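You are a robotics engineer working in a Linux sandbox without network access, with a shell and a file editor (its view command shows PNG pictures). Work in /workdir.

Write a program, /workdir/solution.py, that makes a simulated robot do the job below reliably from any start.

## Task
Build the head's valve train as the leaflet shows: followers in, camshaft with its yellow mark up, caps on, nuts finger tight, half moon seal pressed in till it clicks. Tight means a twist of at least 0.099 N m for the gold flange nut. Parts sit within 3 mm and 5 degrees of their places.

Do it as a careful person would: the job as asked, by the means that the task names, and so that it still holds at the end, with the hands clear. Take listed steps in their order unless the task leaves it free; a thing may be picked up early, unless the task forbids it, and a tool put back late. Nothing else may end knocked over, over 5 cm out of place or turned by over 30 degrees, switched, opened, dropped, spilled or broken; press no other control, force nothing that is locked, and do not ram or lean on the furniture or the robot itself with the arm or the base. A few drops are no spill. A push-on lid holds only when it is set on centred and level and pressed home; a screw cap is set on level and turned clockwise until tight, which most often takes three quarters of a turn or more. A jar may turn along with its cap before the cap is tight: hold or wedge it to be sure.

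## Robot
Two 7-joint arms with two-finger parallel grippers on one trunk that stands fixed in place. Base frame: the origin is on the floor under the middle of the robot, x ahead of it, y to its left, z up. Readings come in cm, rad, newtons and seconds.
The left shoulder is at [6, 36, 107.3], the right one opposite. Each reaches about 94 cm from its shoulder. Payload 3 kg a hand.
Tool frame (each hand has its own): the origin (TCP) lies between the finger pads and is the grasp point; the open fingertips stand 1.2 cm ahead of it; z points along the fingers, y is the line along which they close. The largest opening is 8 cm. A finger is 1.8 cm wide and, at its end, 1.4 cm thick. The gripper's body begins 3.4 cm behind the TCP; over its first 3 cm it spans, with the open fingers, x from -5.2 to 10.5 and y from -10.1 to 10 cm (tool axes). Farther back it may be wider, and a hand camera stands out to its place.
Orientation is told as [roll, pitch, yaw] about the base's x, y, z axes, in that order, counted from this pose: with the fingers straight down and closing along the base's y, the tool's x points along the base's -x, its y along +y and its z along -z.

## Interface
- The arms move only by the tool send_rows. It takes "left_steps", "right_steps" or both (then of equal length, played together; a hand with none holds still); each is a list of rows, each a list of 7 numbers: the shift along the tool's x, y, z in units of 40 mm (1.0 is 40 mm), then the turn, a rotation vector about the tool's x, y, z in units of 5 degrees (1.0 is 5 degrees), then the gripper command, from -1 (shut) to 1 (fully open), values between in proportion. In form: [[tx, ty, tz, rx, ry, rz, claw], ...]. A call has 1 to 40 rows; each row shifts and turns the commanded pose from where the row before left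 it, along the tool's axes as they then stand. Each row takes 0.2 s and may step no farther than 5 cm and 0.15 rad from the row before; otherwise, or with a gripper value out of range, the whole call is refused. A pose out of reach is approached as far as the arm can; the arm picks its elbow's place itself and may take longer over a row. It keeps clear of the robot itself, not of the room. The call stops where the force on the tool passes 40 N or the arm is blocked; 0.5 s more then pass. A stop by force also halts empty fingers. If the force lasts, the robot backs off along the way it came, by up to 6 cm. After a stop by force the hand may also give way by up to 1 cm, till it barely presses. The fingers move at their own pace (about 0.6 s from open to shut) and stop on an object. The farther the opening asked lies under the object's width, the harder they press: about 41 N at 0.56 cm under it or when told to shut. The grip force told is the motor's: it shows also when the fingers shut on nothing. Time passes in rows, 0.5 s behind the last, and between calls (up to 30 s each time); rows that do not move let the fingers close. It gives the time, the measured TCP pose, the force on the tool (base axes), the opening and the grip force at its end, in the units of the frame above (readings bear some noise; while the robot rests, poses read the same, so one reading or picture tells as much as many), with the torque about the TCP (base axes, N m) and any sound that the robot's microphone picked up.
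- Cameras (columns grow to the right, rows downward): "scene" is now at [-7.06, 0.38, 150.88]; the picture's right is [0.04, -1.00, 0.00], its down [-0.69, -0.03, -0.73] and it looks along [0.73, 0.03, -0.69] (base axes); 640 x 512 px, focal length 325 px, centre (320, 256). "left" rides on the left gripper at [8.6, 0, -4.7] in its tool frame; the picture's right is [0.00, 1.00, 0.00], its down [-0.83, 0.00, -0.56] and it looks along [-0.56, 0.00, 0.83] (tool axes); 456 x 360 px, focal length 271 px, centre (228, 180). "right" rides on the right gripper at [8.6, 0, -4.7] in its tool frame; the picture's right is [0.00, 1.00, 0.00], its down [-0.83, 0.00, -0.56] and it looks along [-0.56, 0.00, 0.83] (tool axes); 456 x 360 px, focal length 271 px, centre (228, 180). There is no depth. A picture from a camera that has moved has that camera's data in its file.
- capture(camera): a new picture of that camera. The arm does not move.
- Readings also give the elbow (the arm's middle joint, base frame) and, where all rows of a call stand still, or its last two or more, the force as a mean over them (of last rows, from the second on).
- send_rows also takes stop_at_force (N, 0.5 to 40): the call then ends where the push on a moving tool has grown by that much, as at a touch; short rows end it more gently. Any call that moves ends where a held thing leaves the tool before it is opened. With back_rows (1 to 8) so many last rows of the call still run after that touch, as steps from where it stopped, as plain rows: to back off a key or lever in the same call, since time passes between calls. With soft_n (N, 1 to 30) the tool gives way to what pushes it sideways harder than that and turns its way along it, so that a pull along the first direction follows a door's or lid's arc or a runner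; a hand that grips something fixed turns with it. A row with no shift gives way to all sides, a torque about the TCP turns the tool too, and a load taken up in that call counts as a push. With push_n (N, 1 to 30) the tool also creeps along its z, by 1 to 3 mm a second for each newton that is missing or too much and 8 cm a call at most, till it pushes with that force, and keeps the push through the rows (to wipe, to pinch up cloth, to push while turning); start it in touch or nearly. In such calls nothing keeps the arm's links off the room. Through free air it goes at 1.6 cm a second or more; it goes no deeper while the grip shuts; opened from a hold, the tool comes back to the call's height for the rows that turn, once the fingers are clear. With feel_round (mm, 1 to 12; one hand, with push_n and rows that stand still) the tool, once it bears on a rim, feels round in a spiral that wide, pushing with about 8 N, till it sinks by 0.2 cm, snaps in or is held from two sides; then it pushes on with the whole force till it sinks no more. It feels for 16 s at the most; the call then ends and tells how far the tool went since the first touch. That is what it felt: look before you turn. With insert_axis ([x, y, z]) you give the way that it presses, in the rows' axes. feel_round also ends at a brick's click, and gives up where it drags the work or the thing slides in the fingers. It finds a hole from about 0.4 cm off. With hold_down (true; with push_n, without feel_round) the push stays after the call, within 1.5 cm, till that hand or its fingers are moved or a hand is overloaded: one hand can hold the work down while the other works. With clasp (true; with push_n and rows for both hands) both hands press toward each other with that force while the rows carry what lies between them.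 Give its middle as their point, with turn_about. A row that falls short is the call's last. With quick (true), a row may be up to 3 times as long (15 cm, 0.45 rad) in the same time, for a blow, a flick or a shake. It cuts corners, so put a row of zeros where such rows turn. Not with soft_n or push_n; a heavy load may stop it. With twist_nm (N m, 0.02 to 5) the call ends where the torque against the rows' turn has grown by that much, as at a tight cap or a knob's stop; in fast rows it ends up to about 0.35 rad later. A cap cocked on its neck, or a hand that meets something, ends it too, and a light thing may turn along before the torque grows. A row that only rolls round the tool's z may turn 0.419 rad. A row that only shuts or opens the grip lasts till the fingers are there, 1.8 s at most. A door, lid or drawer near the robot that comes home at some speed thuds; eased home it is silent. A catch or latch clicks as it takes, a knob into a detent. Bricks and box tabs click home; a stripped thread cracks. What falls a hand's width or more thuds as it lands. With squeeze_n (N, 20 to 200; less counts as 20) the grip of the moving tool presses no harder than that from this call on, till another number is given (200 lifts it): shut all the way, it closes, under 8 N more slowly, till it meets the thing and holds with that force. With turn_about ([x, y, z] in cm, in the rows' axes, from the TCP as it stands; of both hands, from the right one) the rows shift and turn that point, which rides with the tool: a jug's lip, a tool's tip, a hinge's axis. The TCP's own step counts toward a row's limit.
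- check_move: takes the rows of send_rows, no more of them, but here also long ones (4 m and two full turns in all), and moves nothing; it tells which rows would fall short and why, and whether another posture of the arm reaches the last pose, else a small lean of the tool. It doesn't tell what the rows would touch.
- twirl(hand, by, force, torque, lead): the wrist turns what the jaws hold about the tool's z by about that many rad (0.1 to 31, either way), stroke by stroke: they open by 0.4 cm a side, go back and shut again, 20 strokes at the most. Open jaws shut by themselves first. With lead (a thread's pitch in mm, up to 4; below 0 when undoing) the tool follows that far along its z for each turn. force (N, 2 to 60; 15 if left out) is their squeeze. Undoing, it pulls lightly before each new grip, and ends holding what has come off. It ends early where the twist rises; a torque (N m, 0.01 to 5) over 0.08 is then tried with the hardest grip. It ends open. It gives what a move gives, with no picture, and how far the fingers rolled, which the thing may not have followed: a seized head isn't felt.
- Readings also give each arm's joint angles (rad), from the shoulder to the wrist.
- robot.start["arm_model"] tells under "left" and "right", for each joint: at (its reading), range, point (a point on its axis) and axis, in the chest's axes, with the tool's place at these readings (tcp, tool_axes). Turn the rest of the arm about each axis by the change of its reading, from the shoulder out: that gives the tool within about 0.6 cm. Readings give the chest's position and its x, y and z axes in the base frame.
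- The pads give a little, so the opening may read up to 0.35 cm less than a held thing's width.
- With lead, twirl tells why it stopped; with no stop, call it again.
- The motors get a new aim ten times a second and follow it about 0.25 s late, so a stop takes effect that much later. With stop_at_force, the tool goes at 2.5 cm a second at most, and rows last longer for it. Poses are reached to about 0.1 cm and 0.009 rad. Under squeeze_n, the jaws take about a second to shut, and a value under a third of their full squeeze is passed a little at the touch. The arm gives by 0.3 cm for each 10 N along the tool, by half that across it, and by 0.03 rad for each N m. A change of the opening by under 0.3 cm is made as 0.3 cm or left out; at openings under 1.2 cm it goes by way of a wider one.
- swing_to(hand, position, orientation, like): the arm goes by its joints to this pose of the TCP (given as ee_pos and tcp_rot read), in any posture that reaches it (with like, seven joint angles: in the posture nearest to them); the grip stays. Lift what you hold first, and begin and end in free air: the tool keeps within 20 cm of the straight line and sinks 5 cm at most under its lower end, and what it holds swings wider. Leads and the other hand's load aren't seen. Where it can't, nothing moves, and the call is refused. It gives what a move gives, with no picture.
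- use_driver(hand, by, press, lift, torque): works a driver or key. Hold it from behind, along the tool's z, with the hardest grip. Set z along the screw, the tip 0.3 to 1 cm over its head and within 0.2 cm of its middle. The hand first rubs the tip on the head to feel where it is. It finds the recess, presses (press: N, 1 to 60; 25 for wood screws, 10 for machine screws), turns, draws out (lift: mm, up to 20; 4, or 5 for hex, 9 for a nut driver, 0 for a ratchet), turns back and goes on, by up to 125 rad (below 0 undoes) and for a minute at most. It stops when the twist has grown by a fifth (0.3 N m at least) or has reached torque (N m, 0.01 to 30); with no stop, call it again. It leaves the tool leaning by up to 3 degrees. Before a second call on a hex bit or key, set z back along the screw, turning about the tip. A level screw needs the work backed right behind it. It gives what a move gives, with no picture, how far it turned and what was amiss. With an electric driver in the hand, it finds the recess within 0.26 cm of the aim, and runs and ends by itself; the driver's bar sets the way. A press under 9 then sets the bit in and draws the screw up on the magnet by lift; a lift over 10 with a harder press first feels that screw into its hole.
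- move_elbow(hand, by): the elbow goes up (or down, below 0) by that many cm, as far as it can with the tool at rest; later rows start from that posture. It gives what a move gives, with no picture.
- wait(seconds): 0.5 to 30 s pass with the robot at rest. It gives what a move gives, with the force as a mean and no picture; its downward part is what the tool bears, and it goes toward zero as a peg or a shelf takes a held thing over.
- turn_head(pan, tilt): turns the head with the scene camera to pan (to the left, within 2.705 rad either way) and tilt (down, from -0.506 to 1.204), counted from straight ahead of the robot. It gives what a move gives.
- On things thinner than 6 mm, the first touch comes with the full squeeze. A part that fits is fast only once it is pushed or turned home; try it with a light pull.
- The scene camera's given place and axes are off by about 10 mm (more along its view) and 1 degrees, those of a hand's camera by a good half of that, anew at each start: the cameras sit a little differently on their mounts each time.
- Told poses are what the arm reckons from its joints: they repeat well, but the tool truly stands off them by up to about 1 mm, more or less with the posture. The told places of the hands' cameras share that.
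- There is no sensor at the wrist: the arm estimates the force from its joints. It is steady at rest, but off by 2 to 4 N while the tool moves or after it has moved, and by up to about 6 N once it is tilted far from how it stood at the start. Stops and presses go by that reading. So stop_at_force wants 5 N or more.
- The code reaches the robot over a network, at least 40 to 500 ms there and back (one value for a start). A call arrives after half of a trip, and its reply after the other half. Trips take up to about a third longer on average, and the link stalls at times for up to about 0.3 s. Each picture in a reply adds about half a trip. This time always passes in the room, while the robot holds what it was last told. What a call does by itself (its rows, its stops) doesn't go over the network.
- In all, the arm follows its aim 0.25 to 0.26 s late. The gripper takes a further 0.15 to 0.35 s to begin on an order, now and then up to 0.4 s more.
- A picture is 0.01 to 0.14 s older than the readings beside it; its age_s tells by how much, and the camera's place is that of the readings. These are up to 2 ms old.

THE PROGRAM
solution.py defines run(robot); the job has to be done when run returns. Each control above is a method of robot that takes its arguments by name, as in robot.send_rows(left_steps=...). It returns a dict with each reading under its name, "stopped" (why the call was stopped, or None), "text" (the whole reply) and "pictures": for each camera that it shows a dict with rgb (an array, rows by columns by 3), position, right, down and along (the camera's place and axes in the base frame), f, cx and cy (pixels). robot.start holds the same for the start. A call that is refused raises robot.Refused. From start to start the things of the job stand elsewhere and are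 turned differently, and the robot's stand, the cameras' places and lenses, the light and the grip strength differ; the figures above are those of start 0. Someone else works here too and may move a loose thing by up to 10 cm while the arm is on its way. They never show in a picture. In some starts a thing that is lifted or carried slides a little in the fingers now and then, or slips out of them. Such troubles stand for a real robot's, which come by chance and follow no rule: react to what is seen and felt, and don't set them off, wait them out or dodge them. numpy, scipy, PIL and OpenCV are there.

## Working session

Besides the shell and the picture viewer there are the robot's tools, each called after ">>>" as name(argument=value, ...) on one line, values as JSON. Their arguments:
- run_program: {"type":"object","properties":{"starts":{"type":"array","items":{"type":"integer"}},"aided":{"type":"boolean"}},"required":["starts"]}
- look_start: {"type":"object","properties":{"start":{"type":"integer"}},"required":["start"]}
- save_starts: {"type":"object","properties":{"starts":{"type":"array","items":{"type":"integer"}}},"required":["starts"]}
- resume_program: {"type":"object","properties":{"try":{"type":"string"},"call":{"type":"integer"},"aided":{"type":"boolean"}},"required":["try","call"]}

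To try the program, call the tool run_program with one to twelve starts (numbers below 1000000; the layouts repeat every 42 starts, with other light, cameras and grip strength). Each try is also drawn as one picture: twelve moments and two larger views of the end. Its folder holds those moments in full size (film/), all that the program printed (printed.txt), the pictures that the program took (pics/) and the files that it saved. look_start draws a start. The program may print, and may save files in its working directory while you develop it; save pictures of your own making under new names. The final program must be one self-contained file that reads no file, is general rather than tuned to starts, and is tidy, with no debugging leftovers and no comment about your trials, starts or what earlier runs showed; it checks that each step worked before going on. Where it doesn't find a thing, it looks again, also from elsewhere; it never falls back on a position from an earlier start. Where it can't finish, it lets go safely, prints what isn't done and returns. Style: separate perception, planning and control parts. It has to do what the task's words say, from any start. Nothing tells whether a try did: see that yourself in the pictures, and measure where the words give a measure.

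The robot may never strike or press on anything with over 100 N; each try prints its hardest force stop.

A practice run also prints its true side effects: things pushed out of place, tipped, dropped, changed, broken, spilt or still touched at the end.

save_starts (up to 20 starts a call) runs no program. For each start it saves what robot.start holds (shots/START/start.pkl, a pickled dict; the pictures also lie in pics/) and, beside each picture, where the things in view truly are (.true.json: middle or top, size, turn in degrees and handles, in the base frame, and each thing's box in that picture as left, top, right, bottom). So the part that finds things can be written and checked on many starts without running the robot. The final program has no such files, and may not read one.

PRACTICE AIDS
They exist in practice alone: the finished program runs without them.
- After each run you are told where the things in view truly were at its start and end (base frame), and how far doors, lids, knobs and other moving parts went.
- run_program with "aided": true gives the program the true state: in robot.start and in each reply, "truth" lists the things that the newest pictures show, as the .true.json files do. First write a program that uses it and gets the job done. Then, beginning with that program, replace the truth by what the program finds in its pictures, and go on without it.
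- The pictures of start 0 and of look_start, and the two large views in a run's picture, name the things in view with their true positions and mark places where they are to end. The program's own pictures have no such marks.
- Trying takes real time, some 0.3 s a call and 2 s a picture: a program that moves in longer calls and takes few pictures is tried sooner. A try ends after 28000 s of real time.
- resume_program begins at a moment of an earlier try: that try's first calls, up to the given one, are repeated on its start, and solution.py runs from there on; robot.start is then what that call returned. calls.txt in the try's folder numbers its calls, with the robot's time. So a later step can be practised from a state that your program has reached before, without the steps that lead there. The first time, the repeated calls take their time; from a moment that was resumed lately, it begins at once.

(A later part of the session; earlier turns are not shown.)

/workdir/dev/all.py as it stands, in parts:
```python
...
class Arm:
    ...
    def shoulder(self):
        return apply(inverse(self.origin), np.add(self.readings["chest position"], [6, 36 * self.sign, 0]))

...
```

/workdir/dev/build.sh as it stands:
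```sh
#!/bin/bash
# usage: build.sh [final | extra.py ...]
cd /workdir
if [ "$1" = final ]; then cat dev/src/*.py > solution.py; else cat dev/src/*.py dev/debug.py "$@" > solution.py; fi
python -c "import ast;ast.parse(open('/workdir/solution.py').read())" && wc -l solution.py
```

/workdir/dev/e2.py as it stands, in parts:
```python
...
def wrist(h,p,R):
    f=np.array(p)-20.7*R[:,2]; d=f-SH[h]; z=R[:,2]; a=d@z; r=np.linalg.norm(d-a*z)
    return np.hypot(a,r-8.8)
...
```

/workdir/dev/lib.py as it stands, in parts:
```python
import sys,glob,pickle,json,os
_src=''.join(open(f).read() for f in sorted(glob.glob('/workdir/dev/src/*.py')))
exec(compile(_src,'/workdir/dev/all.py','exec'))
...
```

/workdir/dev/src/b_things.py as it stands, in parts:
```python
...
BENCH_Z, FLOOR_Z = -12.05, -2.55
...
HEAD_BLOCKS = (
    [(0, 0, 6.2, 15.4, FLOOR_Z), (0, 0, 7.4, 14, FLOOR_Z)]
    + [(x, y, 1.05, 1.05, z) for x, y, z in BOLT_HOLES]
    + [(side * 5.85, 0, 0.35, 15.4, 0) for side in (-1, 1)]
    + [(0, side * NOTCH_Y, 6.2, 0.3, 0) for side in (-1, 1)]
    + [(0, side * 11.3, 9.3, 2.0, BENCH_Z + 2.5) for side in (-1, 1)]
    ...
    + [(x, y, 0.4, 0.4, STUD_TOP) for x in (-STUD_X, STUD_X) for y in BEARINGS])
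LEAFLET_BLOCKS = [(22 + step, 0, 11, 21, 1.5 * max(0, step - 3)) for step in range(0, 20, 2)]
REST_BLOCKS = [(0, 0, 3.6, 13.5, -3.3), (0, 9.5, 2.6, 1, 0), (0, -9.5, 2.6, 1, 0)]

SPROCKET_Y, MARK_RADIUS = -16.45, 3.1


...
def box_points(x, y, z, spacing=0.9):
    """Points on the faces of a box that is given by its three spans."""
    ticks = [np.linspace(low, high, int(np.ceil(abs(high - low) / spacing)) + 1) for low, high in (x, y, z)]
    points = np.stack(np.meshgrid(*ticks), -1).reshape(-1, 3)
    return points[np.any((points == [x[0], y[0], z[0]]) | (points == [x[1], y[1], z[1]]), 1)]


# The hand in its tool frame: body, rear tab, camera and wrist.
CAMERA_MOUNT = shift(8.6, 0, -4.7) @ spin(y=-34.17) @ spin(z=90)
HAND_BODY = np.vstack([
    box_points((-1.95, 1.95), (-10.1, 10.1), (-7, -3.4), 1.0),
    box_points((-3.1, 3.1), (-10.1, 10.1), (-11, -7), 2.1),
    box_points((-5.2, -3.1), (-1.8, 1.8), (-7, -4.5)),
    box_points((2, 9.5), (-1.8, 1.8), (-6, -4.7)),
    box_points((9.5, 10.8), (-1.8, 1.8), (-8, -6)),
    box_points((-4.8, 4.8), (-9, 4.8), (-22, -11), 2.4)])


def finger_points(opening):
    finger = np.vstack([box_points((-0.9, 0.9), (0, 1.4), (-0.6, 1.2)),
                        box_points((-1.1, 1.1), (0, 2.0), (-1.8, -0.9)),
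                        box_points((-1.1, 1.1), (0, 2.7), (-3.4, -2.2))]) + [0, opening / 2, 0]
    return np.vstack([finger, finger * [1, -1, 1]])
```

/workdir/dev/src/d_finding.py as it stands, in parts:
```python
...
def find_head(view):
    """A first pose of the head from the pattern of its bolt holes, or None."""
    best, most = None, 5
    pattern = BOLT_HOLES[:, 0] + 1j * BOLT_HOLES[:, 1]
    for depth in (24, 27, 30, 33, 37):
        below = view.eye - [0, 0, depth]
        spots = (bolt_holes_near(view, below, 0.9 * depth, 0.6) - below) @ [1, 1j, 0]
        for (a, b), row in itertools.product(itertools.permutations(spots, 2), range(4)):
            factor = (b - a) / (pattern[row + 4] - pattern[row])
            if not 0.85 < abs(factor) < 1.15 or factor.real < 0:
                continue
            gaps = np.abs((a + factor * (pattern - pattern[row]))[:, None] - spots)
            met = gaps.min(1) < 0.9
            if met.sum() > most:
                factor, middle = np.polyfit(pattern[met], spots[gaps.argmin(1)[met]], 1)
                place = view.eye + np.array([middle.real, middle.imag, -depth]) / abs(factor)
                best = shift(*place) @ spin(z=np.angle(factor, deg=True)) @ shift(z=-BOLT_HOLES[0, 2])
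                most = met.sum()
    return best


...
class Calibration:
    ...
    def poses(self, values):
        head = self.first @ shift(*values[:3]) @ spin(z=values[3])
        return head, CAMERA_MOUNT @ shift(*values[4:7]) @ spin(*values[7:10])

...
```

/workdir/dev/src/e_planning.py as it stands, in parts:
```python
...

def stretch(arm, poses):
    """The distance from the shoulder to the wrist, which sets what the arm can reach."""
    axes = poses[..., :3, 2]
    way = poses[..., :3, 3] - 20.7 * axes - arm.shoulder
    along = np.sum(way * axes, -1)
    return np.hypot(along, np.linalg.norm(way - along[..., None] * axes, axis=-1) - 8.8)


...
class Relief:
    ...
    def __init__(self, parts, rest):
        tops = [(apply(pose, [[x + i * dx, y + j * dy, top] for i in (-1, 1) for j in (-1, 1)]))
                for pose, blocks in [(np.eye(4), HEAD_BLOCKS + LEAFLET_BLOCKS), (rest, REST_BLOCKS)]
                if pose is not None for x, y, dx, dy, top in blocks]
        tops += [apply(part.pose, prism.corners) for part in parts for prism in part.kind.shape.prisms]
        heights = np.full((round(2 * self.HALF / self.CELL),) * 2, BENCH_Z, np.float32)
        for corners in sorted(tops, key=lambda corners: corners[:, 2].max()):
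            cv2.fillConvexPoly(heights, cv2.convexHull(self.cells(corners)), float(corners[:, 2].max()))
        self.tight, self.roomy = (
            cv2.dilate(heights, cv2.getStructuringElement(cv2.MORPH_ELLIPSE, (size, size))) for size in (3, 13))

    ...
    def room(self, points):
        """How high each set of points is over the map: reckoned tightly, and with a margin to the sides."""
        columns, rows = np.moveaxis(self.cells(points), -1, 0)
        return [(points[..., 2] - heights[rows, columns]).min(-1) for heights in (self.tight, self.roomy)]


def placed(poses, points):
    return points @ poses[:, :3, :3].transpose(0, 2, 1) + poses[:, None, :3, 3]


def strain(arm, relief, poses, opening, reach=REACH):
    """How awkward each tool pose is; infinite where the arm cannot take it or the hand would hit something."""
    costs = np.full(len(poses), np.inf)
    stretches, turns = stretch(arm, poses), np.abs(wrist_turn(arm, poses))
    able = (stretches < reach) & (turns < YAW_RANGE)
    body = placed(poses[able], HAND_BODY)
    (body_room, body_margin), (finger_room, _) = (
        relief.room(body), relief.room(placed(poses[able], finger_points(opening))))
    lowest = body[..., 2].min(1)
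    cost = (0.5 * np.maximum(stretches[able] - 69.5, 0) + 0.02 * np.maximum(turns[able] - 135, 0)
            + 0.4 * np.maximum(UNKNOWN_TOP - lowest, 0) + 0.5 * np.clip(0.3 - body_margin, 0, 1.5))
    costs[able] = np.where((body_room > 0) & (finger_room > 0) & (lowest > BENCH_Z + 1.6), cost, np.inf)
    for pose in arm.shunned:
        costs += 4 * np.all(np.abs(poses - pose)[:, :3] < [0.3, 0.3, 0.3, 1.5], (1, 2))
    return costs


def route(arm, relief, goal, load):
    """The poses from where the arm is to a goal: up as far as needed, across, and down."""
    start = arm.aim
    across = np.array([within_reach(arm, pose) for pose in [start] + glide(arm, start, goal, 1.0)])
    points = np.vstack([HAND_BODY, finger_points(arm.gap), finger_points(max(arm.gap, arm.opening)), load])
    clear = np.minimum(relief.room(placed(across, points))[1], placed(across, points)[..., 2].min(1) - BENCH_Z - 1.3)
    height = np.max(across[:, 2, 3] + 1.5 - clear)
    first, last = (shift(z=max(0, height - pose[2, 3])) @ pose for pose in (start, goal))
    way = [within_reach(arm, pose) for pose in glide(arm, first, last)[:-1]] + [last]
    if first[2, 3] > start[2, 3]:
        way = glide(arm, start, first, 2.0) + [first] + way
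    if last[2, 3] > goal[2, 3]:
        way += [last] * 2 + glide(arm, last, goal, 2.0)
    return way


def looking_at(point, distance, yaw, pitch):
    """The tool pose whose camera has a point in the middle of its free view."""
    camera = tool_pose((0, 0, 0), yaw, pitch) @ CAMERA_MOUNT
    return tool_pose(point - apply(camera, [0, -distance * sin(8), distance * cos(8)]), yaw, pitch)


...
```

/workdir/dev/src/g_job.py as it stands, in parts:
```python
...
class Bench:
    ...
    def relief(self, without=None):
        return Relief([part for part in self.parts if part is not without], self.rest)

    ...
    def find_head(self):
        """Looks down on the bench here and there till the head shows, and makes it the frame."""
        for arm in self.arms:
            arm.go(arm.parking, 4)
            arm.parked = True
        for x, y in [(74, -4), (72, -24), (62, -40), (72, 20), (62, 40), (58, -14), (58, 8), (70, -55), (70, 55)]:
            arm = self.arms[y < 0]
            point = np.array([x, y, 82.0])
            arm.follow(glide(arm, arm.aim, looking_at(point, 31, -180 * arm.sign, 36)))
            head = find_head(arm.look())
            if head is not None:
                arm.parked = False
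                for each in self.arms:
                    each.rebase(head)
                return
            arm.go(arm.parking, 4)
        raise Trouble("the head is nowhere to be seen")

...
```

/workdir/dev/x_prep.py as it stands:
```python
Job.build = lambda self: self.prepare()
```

View /workdir/view/a.png

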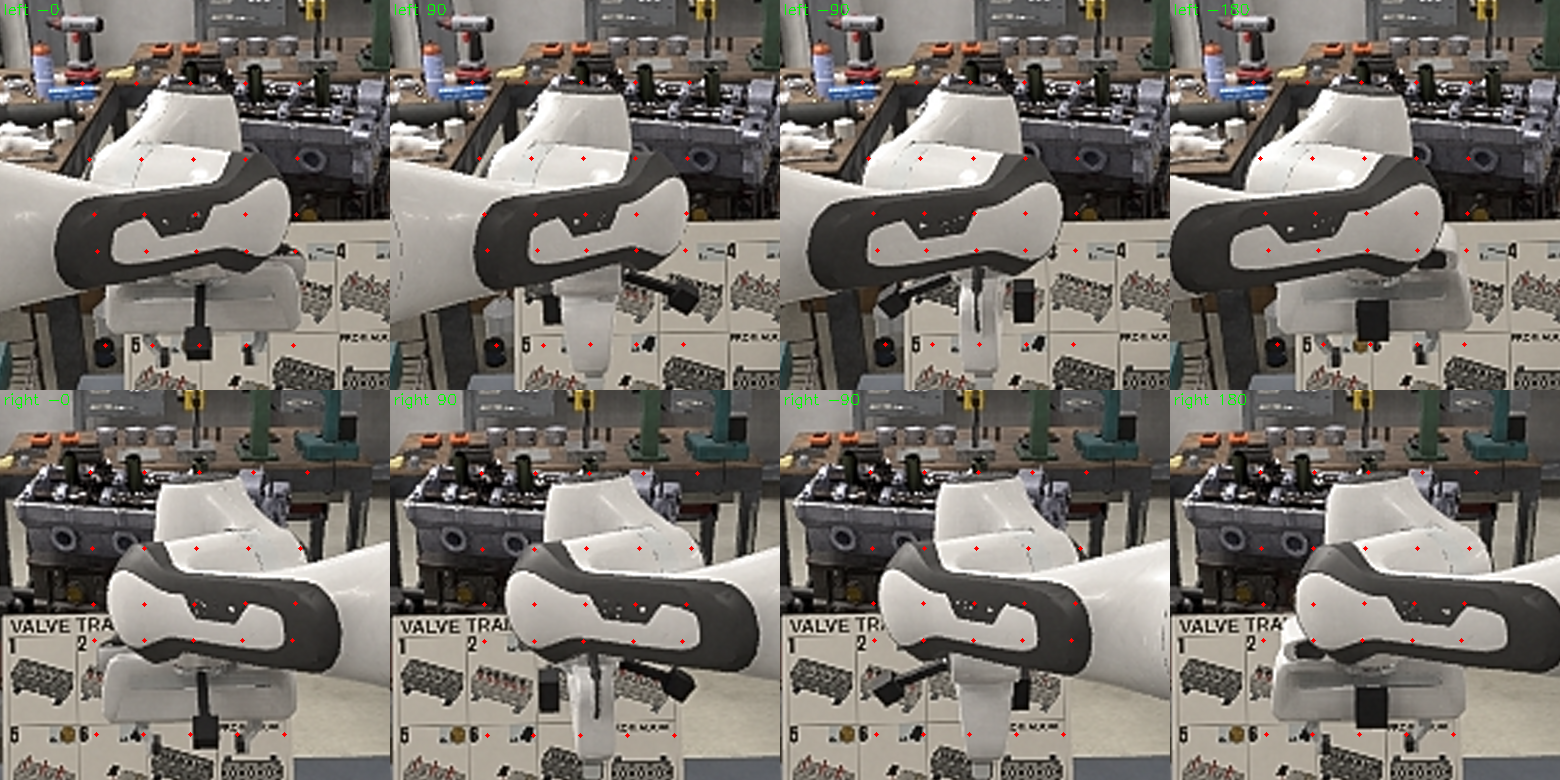

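```bash
cd /workdir && python - <<'EOF'
def sub(f,a,b,n=1):
    p='/workdir/dev/src/'+f; s=open(p).read(); assert s.count(a)>=1,(f,a); open(p,'w').write(s.replace(a,b))
sub('b_things.py','''LEAFLET_BLOCKS = [(22 + step, 0, 11, 21, 1.5 * max(0, step - 3)) for step in range(0, 20, 2)]
''','''LEAFLET_BLOCKS = [(22 + step, 0, 11, 21, 1.5 * max(0, step - 3)) for step in range(0, 20, 2)]
RACK_BLOCKS = [(34, 75.6, 39.8, 40, 16.5), (30, 82, 40.5, 40, 16.5)]
IGNITION_BLOCKS = [(0, -73, 25, 20, 5), (35, -65, 20, 20, 18)]
FIXED_BLOCKS = HEAD_BLOCKS + LEAFLET_BLOCKS + RACK_BLOCKS + IGNITION_BLOCKS
''')
sub('b_things.py','''    box_points((-4.8, 4.8), (-9, 4.8), (-22, -11), 2.4)])
''','''    box_points((-4.8, 4.8), (-9.5, 9.5), (-15, -11), 2.4),
    box_points((-4.8, 4.8), (-4.8, 4.8), (-28, -15), 2.4)])
WRIST_BACK, WRIST_OFFSET = 20.7, 8.8
WRIST_JOINT = box_points((-6, 6), (-6, 6), (-6, 6), 3)
''')
sub('b_things.py',"# The hand in its tool frame: body, rear tab, camera and wrist.","# The hand in its tool frame: body, rear tab, camera and wrist.")
sub('e_planning.py','''def stretch(arm, poses):
    """The distance from the shoulder to the wrist, which sets what the arm can reach."""
    axes = poses[..., :3, 2]
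    way = poses[..., :3, 3] - 20.7 * axes - arm.shoulder
    along = np.sum(way * axes, -1)
    return np.hypot(along, np.linalg.norm(way - along[..., None] * axes, axis=-1) - 8.8)
''','''def wrist_at(arm, poses):
    """Where the wrist's joints meet: behind the tool, and off its axis toward the shoulder."""
    axes = poses[..., :3, 2]
    behind = poses[..., :3, 3] - WRIST_BACK * axes
    inward = arm.shoulder - behind
    inward = inward - np.sum(inward * axes, -1, keepdims=True) * axes
    return behind + WRIST_OFFSET * inward / np.linalg.norm(inward, axis=-1, keepdims=True)


def stretch(arm, poses):
    """The distance from the shoulder to the wrist, which sets what the arm can reach."""
    return np.linalg.norm(wrist_at(arm, poses) - arm.shoulder, axis=-1)
''')
sub('e_planning.py',"HEAD_BLOCKS + LEAFLET_BLOCKS","FIXED_BLOCKS")
sub('e_planning.py','''def strain(''','''def hand_at(arm, poses):
    """For each tool pose, points on the hand's body and on the wrist."""
    return np.concatenate([placed(poses, HAND_BODY), wrist_at(arm, poses)[:, None] + WRIST_JOINT], 1)


def strain(''')
sub('e_planning.py',"body = placed(poses[able], HAND_BODY)","body = hand_at(arm, poses[able])")
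sub('e_planning.py','''    points = np.vstack([HAND_BODY, finger_points(arm.gap), finger_points(max(arm.gap, arm.opening)), load])
    clear = np.minimum(relief.room(placed(across, points))[1], placed(across, points)[..., 2].min(1) - BENCH_Z - 1.3)
''','''    ahead = np.vstack([finger_points(arm.gap), finger_points(max(arm.gap, arm.opening)), load])
    points = np.concatenate([hand_at(arm, across), placed(across, ahead)], 1)
    clear = np.minimum(relief.room(points)[1], points[..., 2].min(1) - BENCH_Z - 1.3)
''')
sub('d_finding.py',"best, most = None, 5","best, most = None, 6")
sub('g_job.py',"looking_at(point, 31, -180 * arm.sign, 36)","looking_at(point, 32.5, -180 * arm.sign, 36)")
EOF
dev/build.sh dev/x_prep.py
```

```text
1470 solution.py
```

>>> run_program(starts=[0,16,20,7], aided=true)

```text
start 0: the program ran to its end; ended at 94 s after 36 calls; force stops 0; side effects: none; picture: runs/022_start0/film.png
truly, at the start (base frame, cm): cam follower middle [65.1, 27.5, 74.3], turned -95.0 degrees; cam follower middle [64.6, 21.3, 74.3], turned -95.0 degrees; cam follower middle [71.1, 26.9, 74.3], turned -95.0 degrees; cam follower middle [70.5, 20.8, 74.3], turned -95.0 degrees; cam follower middle [77.1, 26.4, 74.3], turned -95.0 degrees; cam follower middle [76.5, 20.2, 74.3], turned -95.0 degrees; new camshaft middle [64.5, -1.0, 76.2], turned -90.0 degrees; cam cap middle [70.5, -27.6, 73.8], turned -2.0 degrees; cam cap middle [75.1, -27.8, 73.8], turned -2.0 degrees; cam cap middle [79.7, -27.9, 73.8], turned -2.0 degrees; gold flange nut middle [61.4, -22.9, 73.3], turned -92.0 degrees; gold flange nut middle [61.3, -27.4, 73.3], turned -92.0 degrees; gold flange nut middle [61.2, -31.9, 73.3], turned -92.0 degrees; gold flange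 nut middle [66.0, -23.0, 73.3], turned -92.0 degrees; gold flange nut middle [65.9, -27.5, 73.3], turned -92.0 degrees; gold flange nut middle [65.8, -32.0, 73.3], turned -92.0 degrees
truly, at the end (base frame, cm): cam follower middle [65.1, 27.5, 74.3], turned -95.0 degrees; cam follower middle [64.6, 21.3, 74.3], turned -95.0 degrees; cam follower middle [71.1, 26.9, 74.3], turned -95.0 degrees; cam follower middle [70.5, 20.8, 74.3], turned -95.0 degrees; cam follower middle [77.1, 26.4, 74.3], turned -95.0 degrees; cam follower middle [76.5, 20.2, 74.3], turned -95.0 degrees; new camshaft middle [64.5, -1.0, 76.2], turned -90.0 degrees; cam cap middle [70.5, -27.6, 73.8], turned -2.0 degrees; cam cap middle [75.1, -27.8, 73.8], turned -2.0 degrees; cam cap middle [79.7, -27.9, 73.8], turned -2.0 degrees; gold flange nut middle [61.4, -22.9, 73.3], turned -92.0 degrees; gold flange nut middle [61.3, -27.4, 73.3], turned -92.0 degrees; gold flange nut middle [61.2, -31.9, 73.3], turned -92.0 degrees; gold flange nut middle [66.0, -23.0, 73.3], turned -92.0 degrees; gold flange nut middle [65.9, -27.5, 73.3], turned -92.0 degrees; gold flange nut middle [65.8, -32.0, 73.3], turned -92.0 degrees
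.64 -11.49 | 80.8 0.0 0.0) [view14] 0.19
[   74.4]      likeness cap (-5.16 3.16 -10.99 | 97.7 0.0 0.0) [view14] 0.15
[   74.4]      likeness cap (-15.53 9.73 -12.48 | 90.8 0.0 0.0) [view14] 0.21
[   74.4]      likeness cap (-16.88 2.19 -10.63 | 90.8 0.0 0.0) [view14] 0.26
[   74.4]    < scan [] cpu 1.8
[   74.4]    > scan nut view14 [-15.    -1.   -11.45]
[   74.4]    < scan [] cpu 0.7
[   74.4]  > survey -5 -27
[   74.4]    > park right
[   85.8]    look 15 left (-16.11 -26.96 7.26 | -179.8 42.1 0.1)
[   85.8]    > scan cap view15 [ -5.   -27.   -11.45]
[   85.8]      likeness cap (-4.30 -26.81 -11.10 | 88.0 0.0 0.0) [view15] 0.68
[   85.8]      likeness cap (-8.79 -26.65 -11.36 | 88.1 0.0 0.0) [view15] 0.73
[   85.8]      likeness cap (0.39 -26.94 -11.33 | 88.0 0.0 0.0) [view15] 0.64
[   85.8]      likeness cap (-0.85 -37.25 -11.31 | 0.5 0.0 0.0) [view15] 0.16
[   85.8]      likeness cap (-1.33 -14.50 -11.90 | -0.4 0.0 0.0) [view15] 0.16
[   85.8]      likeness cap (-1.94 -34.01 -12.24 | 174.5 0.0 0.0) [view15] 0.25
[   85.8]      likeness cap (-3.88 -44.81 -12.34 | 176.8 0.0 0.0) [view15] 0.17
[   85.8]      likeness cap (-1.47 -29.34 -12.48 | 177.9 0.0 0.0) [view15] 0.43
[   85.8]      likeness cap (-0.59 -44.84 -12.27 | -0.1 0.0 0.0) [view15] 0.17
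[   85.8]      likeness cap (-3.73 -37.70 -12.61 | 177.7 0.0 0.0) [view15] 0.15
[   85.8]    < scan [cap(-8.79 -26.65 -11.36 | 88.1 0.0 0.0), cap(-4.30 -26.81 -11.10 | 88.0 0.0 0.0), cap(0.39 -26.94 -11.33 | 88.0 0.0 0.0), cap(-1.47 -29.34 -12.48 | 177.9 0.0 0.0)] cpu 2.1
[   85.8]    > scan nut view15 [ -5.   -27.   -11.45]
[   85.8]      likeness nut (-13.36 -26.54 -10.99 | -1.5 0.0 0.0) [view15] 0.66
[   85.8]      likeness nut (-13.50 -30.93 -10.83 | -0.4 0.0 0.0) [view15] 0.61
[   85.8]      likeness nut (-13.24 -22.17 -10.89 | 42.1 0.0 0.0) [view15] 0.54
[   85.8]      likeness nut (-17.66 -22.09 -10.62 | -0.9 0.0 0.0) [view15] 0.55
[   85.8]      likeness nut (-17.76 -26.43 -10.49 | -0.9 0.0 0.0) [view15] 0.56
[   85.8]      likeness nut (-15.23 -11.78 -12.39 | 63.9 0.0 0.0) [view15] 0.12
[   85.8]    < scan [nut(-13.36 -26.54 -10.99 | -1.5 0.0 0.0), nut(-13.50 -30.93 -10.83 | -0.4 0.0 0.0), nut(-17.76 -26.43 -10.49 | -0.9 0.0 0.0), nut(-17.66 -22.09 -10.62 | -0.9 0.0 0.0), nut(-13.24 -22.17 -10.89 | 42.1 0.0 0.0)] cpu 1.0
[   85.8]  > park left
[   94.3]  > park right
not done: 6 x follower
not done: 1 x camshaft
not done: 3 x cap
not done: 6 x nut
not done: 1 x seal
[   94.3]  END cpu 28.178985794

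start 16: the program ran to its end; ended at 93 s after 45 calls; force stops 0; side effects: none; picture: runs/022_start16/film.png
truly, at the start (base frame, cm): cam follower middle [57.7, -10.5, 74.3], turned -78.0 degrees; cam follower middle [59.0, -16.6, 74.3], turned -78.0 degrees; cam follower middle [63.6, -9.3, 74.3], turned -78.0 degrees; cam follower middle [64.9, -15.3, 74.3], turned -78.0 degrees; cam follower middle [69.5, -8.0, 74.3], turned -78.0 degrees; cam follower middle [70.7, -14.1, 74.3], turned -78.0 degrees; new camshaft middle [49.5, -37.4, 76.2], turned -95.0 degrees; cam cap middle [56.5, -61.8, 73.8], turned -1.0 degrees; cam cap middle [61.1, -61.8, 73.8], turned -1.0 degrees; cam cap middle [65.7, -61.9, 73.8], turned -1.0 degrees; gold flange nut middle [47.4, -57.1, 73.3], turned -91.0 degrees; gold flange nut middle [47.3, -61.6, 73.3], turned -91.0 degrees; gold flange nut middle [47.2, -66.1, 73.3], turned -91.0 degrees; gold flange nut middle [52.0, -57.2, 73.3], turned -91.0 degrees; gold flange nut middle [51.9, -61.7, 73.3], turned -91.0 degrees; gold flange nut middle [51.8, -66.2, 73.3], turned -91.0 degrees
truly, at the end (base frame, cm): cam follower middle [57.7, -10.5, 74.3], turned -78.0 degrees; cam follower middle [59.0, -16.6, 74.3], turned -78.0 degrees; cam follower middle [63.6, -9.3, 74.3], turned -78.0 degrees; cam follower middle [64.9, -15.3, 74.3], turned -78.0 degrees; cam follower middle [69.5, -8.0, 74.3], turned -78.0 degrees; cam follower middle [70.7, -14.1, 74.3], turned -78.0 degrees; new camshaft middle [49.5, -37.4, 76.2], turned -95.0 degrees; cam cap middle [56.5, -61.8, 73.8], turned -1.0 degrees; cam cap middle [61.1, -61.8, 73.8], turned -1.0 degrees; cam cap middle [65.7, -61.9, 73.8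], turned -1.0 degrees; gold flange nut middle [47.4, -57.1, 73.3], turned -91.0 degrees; gold flange nut middle [47.3, -61.6, 73.3], turned -91.0 degrees; gold flange nut middle [47.2, -66.1, 73.3], turned -91.0 degrees; gold flange nut middle [52.0, -57.2, 73.3], turned -91.0 degrees; gold flange nut middle [51.9, -61.7, 73.3], turned -91.0 degrees; gold flange nut middle [51.8, -66.2, 73.3], turned -91.0 degrees
mount (0.16 -0.16 0.78 | -0.0 0.5 -0.1) misfit 0.055
[   31.7]    > park left
[   34.5]    look 5 right (0.60 -2.60 13.42 | 32.5 7.9 -0.1)
[   34.5]    calib 4 [5, 5, 4, 3] head (0.04 -0.55 -0.77 | 0.2 0.0 0.0) mount (0.19 -0.17 0.72 | -0.1 0.5 -0.1) misfit 0.049
[   34.5]    > park left
[   37.5]    look 6 right (4.05 -5.13 12.78 | -27.7 22.0 0.0)
[   37.5]    calib 5 [5, 5, 4, 3, 5] head (0.05 -0.55 -0.78 | 0.1 0.0 0.0) mount (0.23 -0.18 0.73 | -0.1 0.3 -0.1) misfit 0.066
[   37.5]    > park left
[   40.5]    look 7 right (-0.02 -2.82 13.51 | -87.4 5.2 -0.0)
[   40.5]    calib 6 [5, 5, 4, 3, 5, 3] head (0.05 -0.55 -0.80 | 0.1 0.0 0.0) mount (0.24 -0.20 0.74 | -0.1 0.3 -0.1) misfit 0.060
[   40.5]  > calibrate left
[   40.5]    > park right
[   52.6]    look 8 left (-5.34 9.12 11.25 | 130.6 36.0 -0.1)
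[   52.6]    > park right
[   54.8]    look 9 left (-5.76 9.20 13.48 | 155.4 8.0 0.1)
[   54.8]    > park right
[   57.6]    look 10 left (-9.84 9.04 12.96 | -144.6 20.0 -0.1)
[   57.6]    > park right
[   60.5]    look 11 left (-9.22 13.30 13.44 | -84.5 7.8 0.0)
[   60.5]    > park right
[   63.3]    look 12 left (-11.32 18.45 12.82 | -24.5 22.2 0.1)
[   63.3]    > park right
[   66.2]    look 13 left (-7.54 11.60 13.50 | 35.5 5.0 0.0)
[   66.2]    > park right
[   74.3]    look 14 left (-5.69 9.64 15.26 | 130.5 36.2 0.0)
[   74.3]    calib 1 [3] head (0.46 -0.45 -1.53 | 0.2 0.0 0.0) mount (0.00 0.01 -0.03 | -0.0 0.3 0.3) misfit 0.027
[   74.3]    > park right
[   76.5]    look 15 left (-5.76 10.03 17.27 | 155.3 7.9 0.2)
[   76.5]    calib 2 [3, 4] head (-0.27 -0.55 -0.98 | 0.4 0.0 0.0) mount (0.58 0.44 -0.60 | -0.1 0.4 0.4) misfit 0.020
[   76.5]    > park right
[   79.4]    look 16 left (-9.95 9.84 16.89 | -144.5 20.1 -0.1)
[   79.4]    calib 3 [3, 4, 5] head (-0.04 -0.30 -0.68 | 0.3 0.0 0.0) mount (0.26 0.47 -0.91 | -0.1 0.3 0.4) misfit 0.032
[   79.4]    > park right
[   82.4]    look 17 left (-9.19 14.20 17.27 | -84.5 8.1 -0.1)
[   82.4]    calib 4 [3, 4, 5, 3] head (-0.03 -0.28 -0.67 | 0.3 0.0 0.0) mount (0.23 0.53 -0.90 | -0.1 0.3 0.5) misfit 0.027
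[   82.4]    > park right
[   85.3]    look 18 left (-11.89 19.01 16.77 | -24.5 22.1 0.3)
[   85.3]    > park right
[   88.1]    look 19 left (-9.03 11.33 17.19 | 35.6 4.9 -0.1)
stopped: the left camera does not make out the head
[   88.1]  > park left
[   93.2]  > park right
not done: 6 x follower
not done: 1 x camshaft
not done: 3 x cap
not done: 6 x nut
not done: 1 x seal
[   93.2]  END cpu 4.361996608

start 20: the program ran to its end; ended at 92 s after 45 calls; force stops 0; side effects: none; picture: runs/022_start20/film.png
truly, at the start (base frame, cm): cam follower middle [72.1, 6.0, 74.3], turned -92.0 degrees; cam follower middle [71.9, -0.2, 74.3], turned -92.0 degrees; cam follower middle [78.1, 5.7, 74.3], turned -92.0 degrees; cam follower middle [77.9, -0.5, 74.3], turned -92.0 degrees; cam follower middle [84.1, 5.5, 74.3], turned -92.0 degrees; cam follower middle [83.9, -0.7, 74.3], turned -92.0 degrees; new camshaft middle [64.7, -20.8, 76.2], turned -95.0 degrees; cam cap middle [73.2, -45.2, 73.8], turned -3.0 degrees; cam cap middle [77.8, -45.4, 73.8], turned -3.0 degrees; cam cap middle [82.4, -45.6, 73.8], turned -3.0 degrees; gold flange nut middle [64.2, -40.3, 73.3], turned -93.0 degrees; gold flange nut middle [64.0, -44.8, 73.3], turned -93.0 degrees; gold flange nut middle [63.8, -49.2, 73.3], turned -93.0 degrees; gold flange nut middle [68.8, -40.5, 73.3], turned -93.0 degrees; gold flange nut middle [68.6, -45.0, 73.3], turned -93.0 degrees; gold flange nut middle [68.4, -49.5, 73.3], turned -93.0 degrees
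truly, at the end (base frame, cm): cam follower middle [72.1, 6.0, 74.3], turned -92.0 degrees; cam follower middle [71.9, -0.2, 74.3], turned -92.0 degrees; cam follower middle [78.1, 5.7, 74.3], turned -92.0 degrees; cam follower middle [77.9, -0.5, 74.3], turned -92.0 degrees; cam follower middle [84.1, 5.5, 74.3], turned -92.0 degrees; cam follower middle [83.9, -0.7, 74.3], turned -92.0 degrees; new camshaft middle [64.7, -20.8, 76.2], turned -95.0 degrees; cam cap middle [73.2, -45.2, 73.8], turned -3.0 degrees; cam cap middle [77.8, -45.4, 73.8], turned -3.0 degrees; cam cap middle [82.4, -45.6, 73.8], turned -3.0 degrees; gold flange nut middle [64.2, -40.3, 73.3], turned -93.0 degrees; gold flange nut middle [64.0, -44.8, 73.3], turned -93.0 degrees; gold flange nut middle [63.8, -49.2, 73.3], turned -93.0 degrees; gold flange nut middle [68.8, -40.5, 73.3], turned -93.0 degrees; gold flange nut middle [68.6, -45.0, 73.3], turned -93.0 degrees; gold flange nut middle [68.4, -49.5, 73.3], turned -93.0 degrees
4, 4] head (0.13 -0.34 -0.42 | 0.2 0.0 0.0) mount (0.15 0.03 0.19 | -0.1 0.4 0.1) misfit 0.017
[   26.5]    > park left
[   29.5]    look 4 right (-1.01 0.86 13.03 | 104.8 20.0 0.3)
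[   29.5]    calib 3 [4, 4, 5] head (0.16 0.02 -0.72 | 0.2 0.0 0.0) mount (-0.21 0.03 0.49 | -0.1 0.4 0.2) misfit 0.028
[   29.5]    > park left
[   32.6]    look 5 right (0.47 -2.52 13.44 | 44.5 8.0 -0.1)
[   32.6]    calib 4 [4, 4, 5, 4] head (0.15 0.02 -0.71 | 0.4 0.0 0.0) mount (-0.18 0.05 0.49 | -0.3 0.4 0.3) misfit 0.043
[   32.6]    > park left
[   35.7]    look 6 right (-2.94 -5.26 12.77 | -15.3 21.9 0.1)
[   35.7]    calib 5 [4, 4, 5, 4, 4] head (0.13 0.02 -0.66 | 0.3 0.0 0.0) mount (-0.14 0.05 0.43 | -0.3 0.3 0.2) misfit 0.046
[   35.7]    > park left
[   38.9]    look 7 right (-0.01 -2.85 13.49 | -75.5 5.1 0.1)
[   38.9]    calib 6 [4, 4, 5, 4, 4, 4] head (0.13 0.01 -0.62 | 0.4 0.0 0.0) mount (-0.14 0.04 0.39 | -0.3 0.3 0.2) misfit 0.048
[   38.9]  > calibrate left
[   38.9]    > park right
[   49.2]    look 8 left (-6.53 7.69 11.29 | 143.9 36.1 -0.1)
[   49.2]    > park right
[   51.6]    look 9 left (-7.79 8.40 13.51 | 169.0 8.2 0.0)
[   51.6]    > park right
[   54.6]    look 10 left (-11.73 7.18 13.03 | -130.8 19.9 -0.0)
[   54.6]    > park right
[   57.6]    look 11 left (-11.94 11.34 13.43 | -71.2 8.3 0.1)
[   57.6]    > park right
[   60.6]    look 12 left (-15.38 15.98 12.80 | -11.2 21.9 -0.1)
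[   60.6]    > park right
[   63.6]    look 13 left (-10.13 10.20 13.46 | 48.8 5.3 0.0)
[   63.6]    > park right
[   72.0]    look 14 left (-7.09 8.15 15.15 | 144.1 35.8 0.1)
[   72.0]    calib 1 [4] head (-0.01 -0.17 -0.76 | 1.0 0.0 0.0) mount (-0.00 0.00 -0.01 | 0.0 -0.1 -0.3) misfit 0.028
[   72.0]    > park right
[   74.5]    look 15 left (-8.06 9.09 17.25 | 169.0 8.1 0.2)
[   74.5]    > park right
[   77.5]    look 16 left (-11.90 7.83 16.91 | -130.7 20.2 -0.2)
[   77.5]    calib 2 [4, 5] head (0.07 0.06 -0.74 | 1.0 0.0 0.0) mount (-0.19 0.26 0.04 | 0.0 -0.2 0.1) misfit 0.034
[   77.5]    > park right
[   80.7]    look 17 left (-12.31 12.37 17.20 | -71.1 8.1 0.3)
[   80.7]    > park right
[   83.7]    look 18 left (-15.94 16.27 16.85 | -11.2 21.9 0.1)
[   83.7]    > park right
[   86.7]    look 19 left (-11.27 9.45 17.17 | 49.0 5.2 0.0)
stopped: the left camera does not make out the head
[   86.7]  > park left
[   91.7]  > park right
not done: 6 x follower
not done: 1 x camshaft
not done: 3 x cap
not done: 6 x nut
not done: 1 x seal
[   91.7]  END cpu 3.810302462

start 7: the program ran to its end; ended at 147 s after 58 calls; force stops 0; side effects: none; picture: runs/022_start7/film.png
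truly, at the start (base frame, cm): cam follower middle [64.3, 35.8, 74.3], turned -86.0 degrees; cam follower middle [64.7, 29.6, 74.3], turned -86.0 degrees; cam follower middle [70.3, 36.2, 74.3], turned -86.0 degrees; cam follower middle [70.7, 30.0, 74.3], turned -86.0 degrees; cam follower middle [76.3, 36.6, 74.3], turned -86.0 degrees; cam follower middle [76.7, 30.4, 74.3], turned -86.0 degrees; new camshaft middle [64.1, 7.4, 76.2], turned -87.0 degrees; cam cap middle [68.9, -17.1, 73.8], turned -1.0 degrees; cam cap middle [73.5, -17.2, 73.8], turned -1.0 degrees; cam cap middle [78.1, -17.2, 73.8], turned -1.0 degrees; gold flange nut middle [59.8, -12.5, 73.3], turned -91.0 degrees; gold flange nut middle [59.7, -17.0, 73.3], turned -91.0 degrees; gold flange nut middle [59.7, -21.5, 73.3], turned -91.0 degrees; gold flange nut middle [64.4, -12.6, 73.3], turned -91.0 degrees; gold flange nut middle [64.3, -17.1, 73.3], turned -91.0 degrees; gold flange nut middle [64.3, -21.6, 73.3], turned -91.0 degrees
truly, at the end (base frame, cm): cam follower middle [64.3, 35.8, 74.3], turned -86.0 degrees; cam follower middle [64.7, 29.6, 74.3], turned -86.0 degrees; cam follower middle [70.3, 36.2, 74.3], turned -86.0 degrees; cam follower middle [70.7, 30.0, 74.3], turned -86.0 degrees; cam follower middle [76.3, 36.6, 74.3], turned -86.0 degrees; cam follower middle [76.7, 30.4, 74.3], turned -86.0 degrees; new camshaft middle [64.1, 7.4, 76.2], turned -87.0 degrees; cam cap middle [68.9, -17.1, 73.8], turned -1.0 degrees; cam cap middle [73.5, -17.2, 73.8], turned -1.0 degrees; cam cap middle [78.1, -17.2, 73.8], turned -1.0 degrees; gold flange nut middle [59.8, -12.5, 73.3], turned -91.0 degrees; gold flange nut middle [59.7, -17.0, 73.3], turned -91.0 degrees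; gold flange nut middle [59.7, -21.5, 73.3], turned -91.0 degrees; gold flange nut middle [64.4, -12.6, 73.3], turned -91.0 degrees; gold flange nut middle [64.3, -17.1, 73.3], turned -91.0 degrees; gold flange nut middle [64.3, -21.6, 73.3], turned -91.0 degrees
ikeness follower (-1.95 10.38 -12.37 | 7.1 0.0 0.0) [view23] 0.11
[  128.2]      likeness follower (0.48 2.65 -12.34 | 14.2 0.0 0.0) [view23] 0.12
[  128.2]    < scan [] cpu 0.5
[  128.2]    > scan camshaft view23 [-15.    -1.   -11.45]
[  128.2]      likeness camshaft (-15.38 -0.16 -7.68 | 3.1 0.0 0.0) [view23] 0.26
[  128.2]      likeness camshaft (-14.91 -9.65 -7.74 | -177.1 0.0 0.0) [view23] 0.19
[  128.2]    < scan [camshaft(-15.38 -0.16 -7.68 | 3.1 0.0 0.0), camshaft(-14.91 -9.65 -7.74 | -177.1 0.0 0.0)] cpu 6.1
[  128.2]  > survey -7 23
[  128.2]    > park right
[  142.4]    look 24 left (-6.94 11.88 7.13 | -89.8 42.1 -0.1)
[  142.4]    > scan follower view24 [ -7.    23.   -11.45]
[  142.4]      likeness follower (-15.36 27.00 -11.55 | 14.2 0.0 0.0) [view24] 0.62
[  142.4]      likeness follower (-8.86 21.09 -11.34 | 14.2 0.0 0.0) [view24] 0.58
[  142.4]      likeness follower (-14.86 20.68 -11.31 | 14.2 0.0 0.0) [view24] 0.62
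[  142.4]      likeness follower (-3.24 27.76 -11.47 | 14.2 0.0 0.0) [view24] 0.51
[  142.4]      likeness follower (-9.25 27.26 -11.26 | 7.1 0.0 0.0) [view24] 0.53
[  142.4]      likeness follower (-2.87 21.46 -11.22 | 0.0 0.0 0.0) [view24] 0.58
[  142.4]      likeness follower (1.42 12.27 -10.36 | 14.2 0.0 0.0) [view24] 0.24
[  142.4]      likeness follower (-7.57 12.71 -12.25 | 14.2 0.0 0.0) [view24] 0.19
[  142.4]      likeness follower (-3.43 13.75 -12.40 | 14.2 0.0 0.0) [view24] 0.19
[  142.4]      likeness follower (-4.78 24.86 -10.28 | 0.0 0.0 0.0) [view24] 0.14
[  142.4]      likeness follower (-10.42 24.77 -11.28 | 7.1 0.0 0.0) [view24] 0.14
[  142.4]      likeness follower (8.13 13.46 -12.53 | 0.0 0.0 0.0) [view24] 0.23
[  142.4]      likeness follower (-13.42 24.32 -10.50 | 14.2 0.0 0.0) [view24] 0.13
[  142.4]      likeness follower (4.92 32.92 -11.56 | 14.2 0.0 0.0) [view24] 0.16
[  142.4]      likeness follower (-3.27 24.53 -10.39 | 0.0 0.0 0.0) [view24] 0.11
[  142.4]      likeness follower (-8.28 24.88 -11.58 | 14.2 0.0 0.0) [view24] 0.10
[  142.4]    < scan [follower(-14.86 20.68 -11.31 | 14.2 0.0 0.0), follower(-15.36 27.00 -11.55 | 14.2 0.0 0.0), follower(-8.86 21.09 -11.34 | 14.2 0.0 0.0), follower(-2.87 21.46 -11.22 | 0.0 0.0 0.0), follower(-9.25 27.26 -11.26 | 7.1 0.0 0.0), follower(-3.24 27.76 -11.47 | 14.2 0.0 0.0)] cpu 0.7
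[  142.4]  > park left
[  146.7]  > park right
not done: 6 x follower
not done: 1 x camshaft
not done: 3 x cap
not done: 6 x nut
not done: 1 x seal
[  146.7]  END cpu 25.363634091
```

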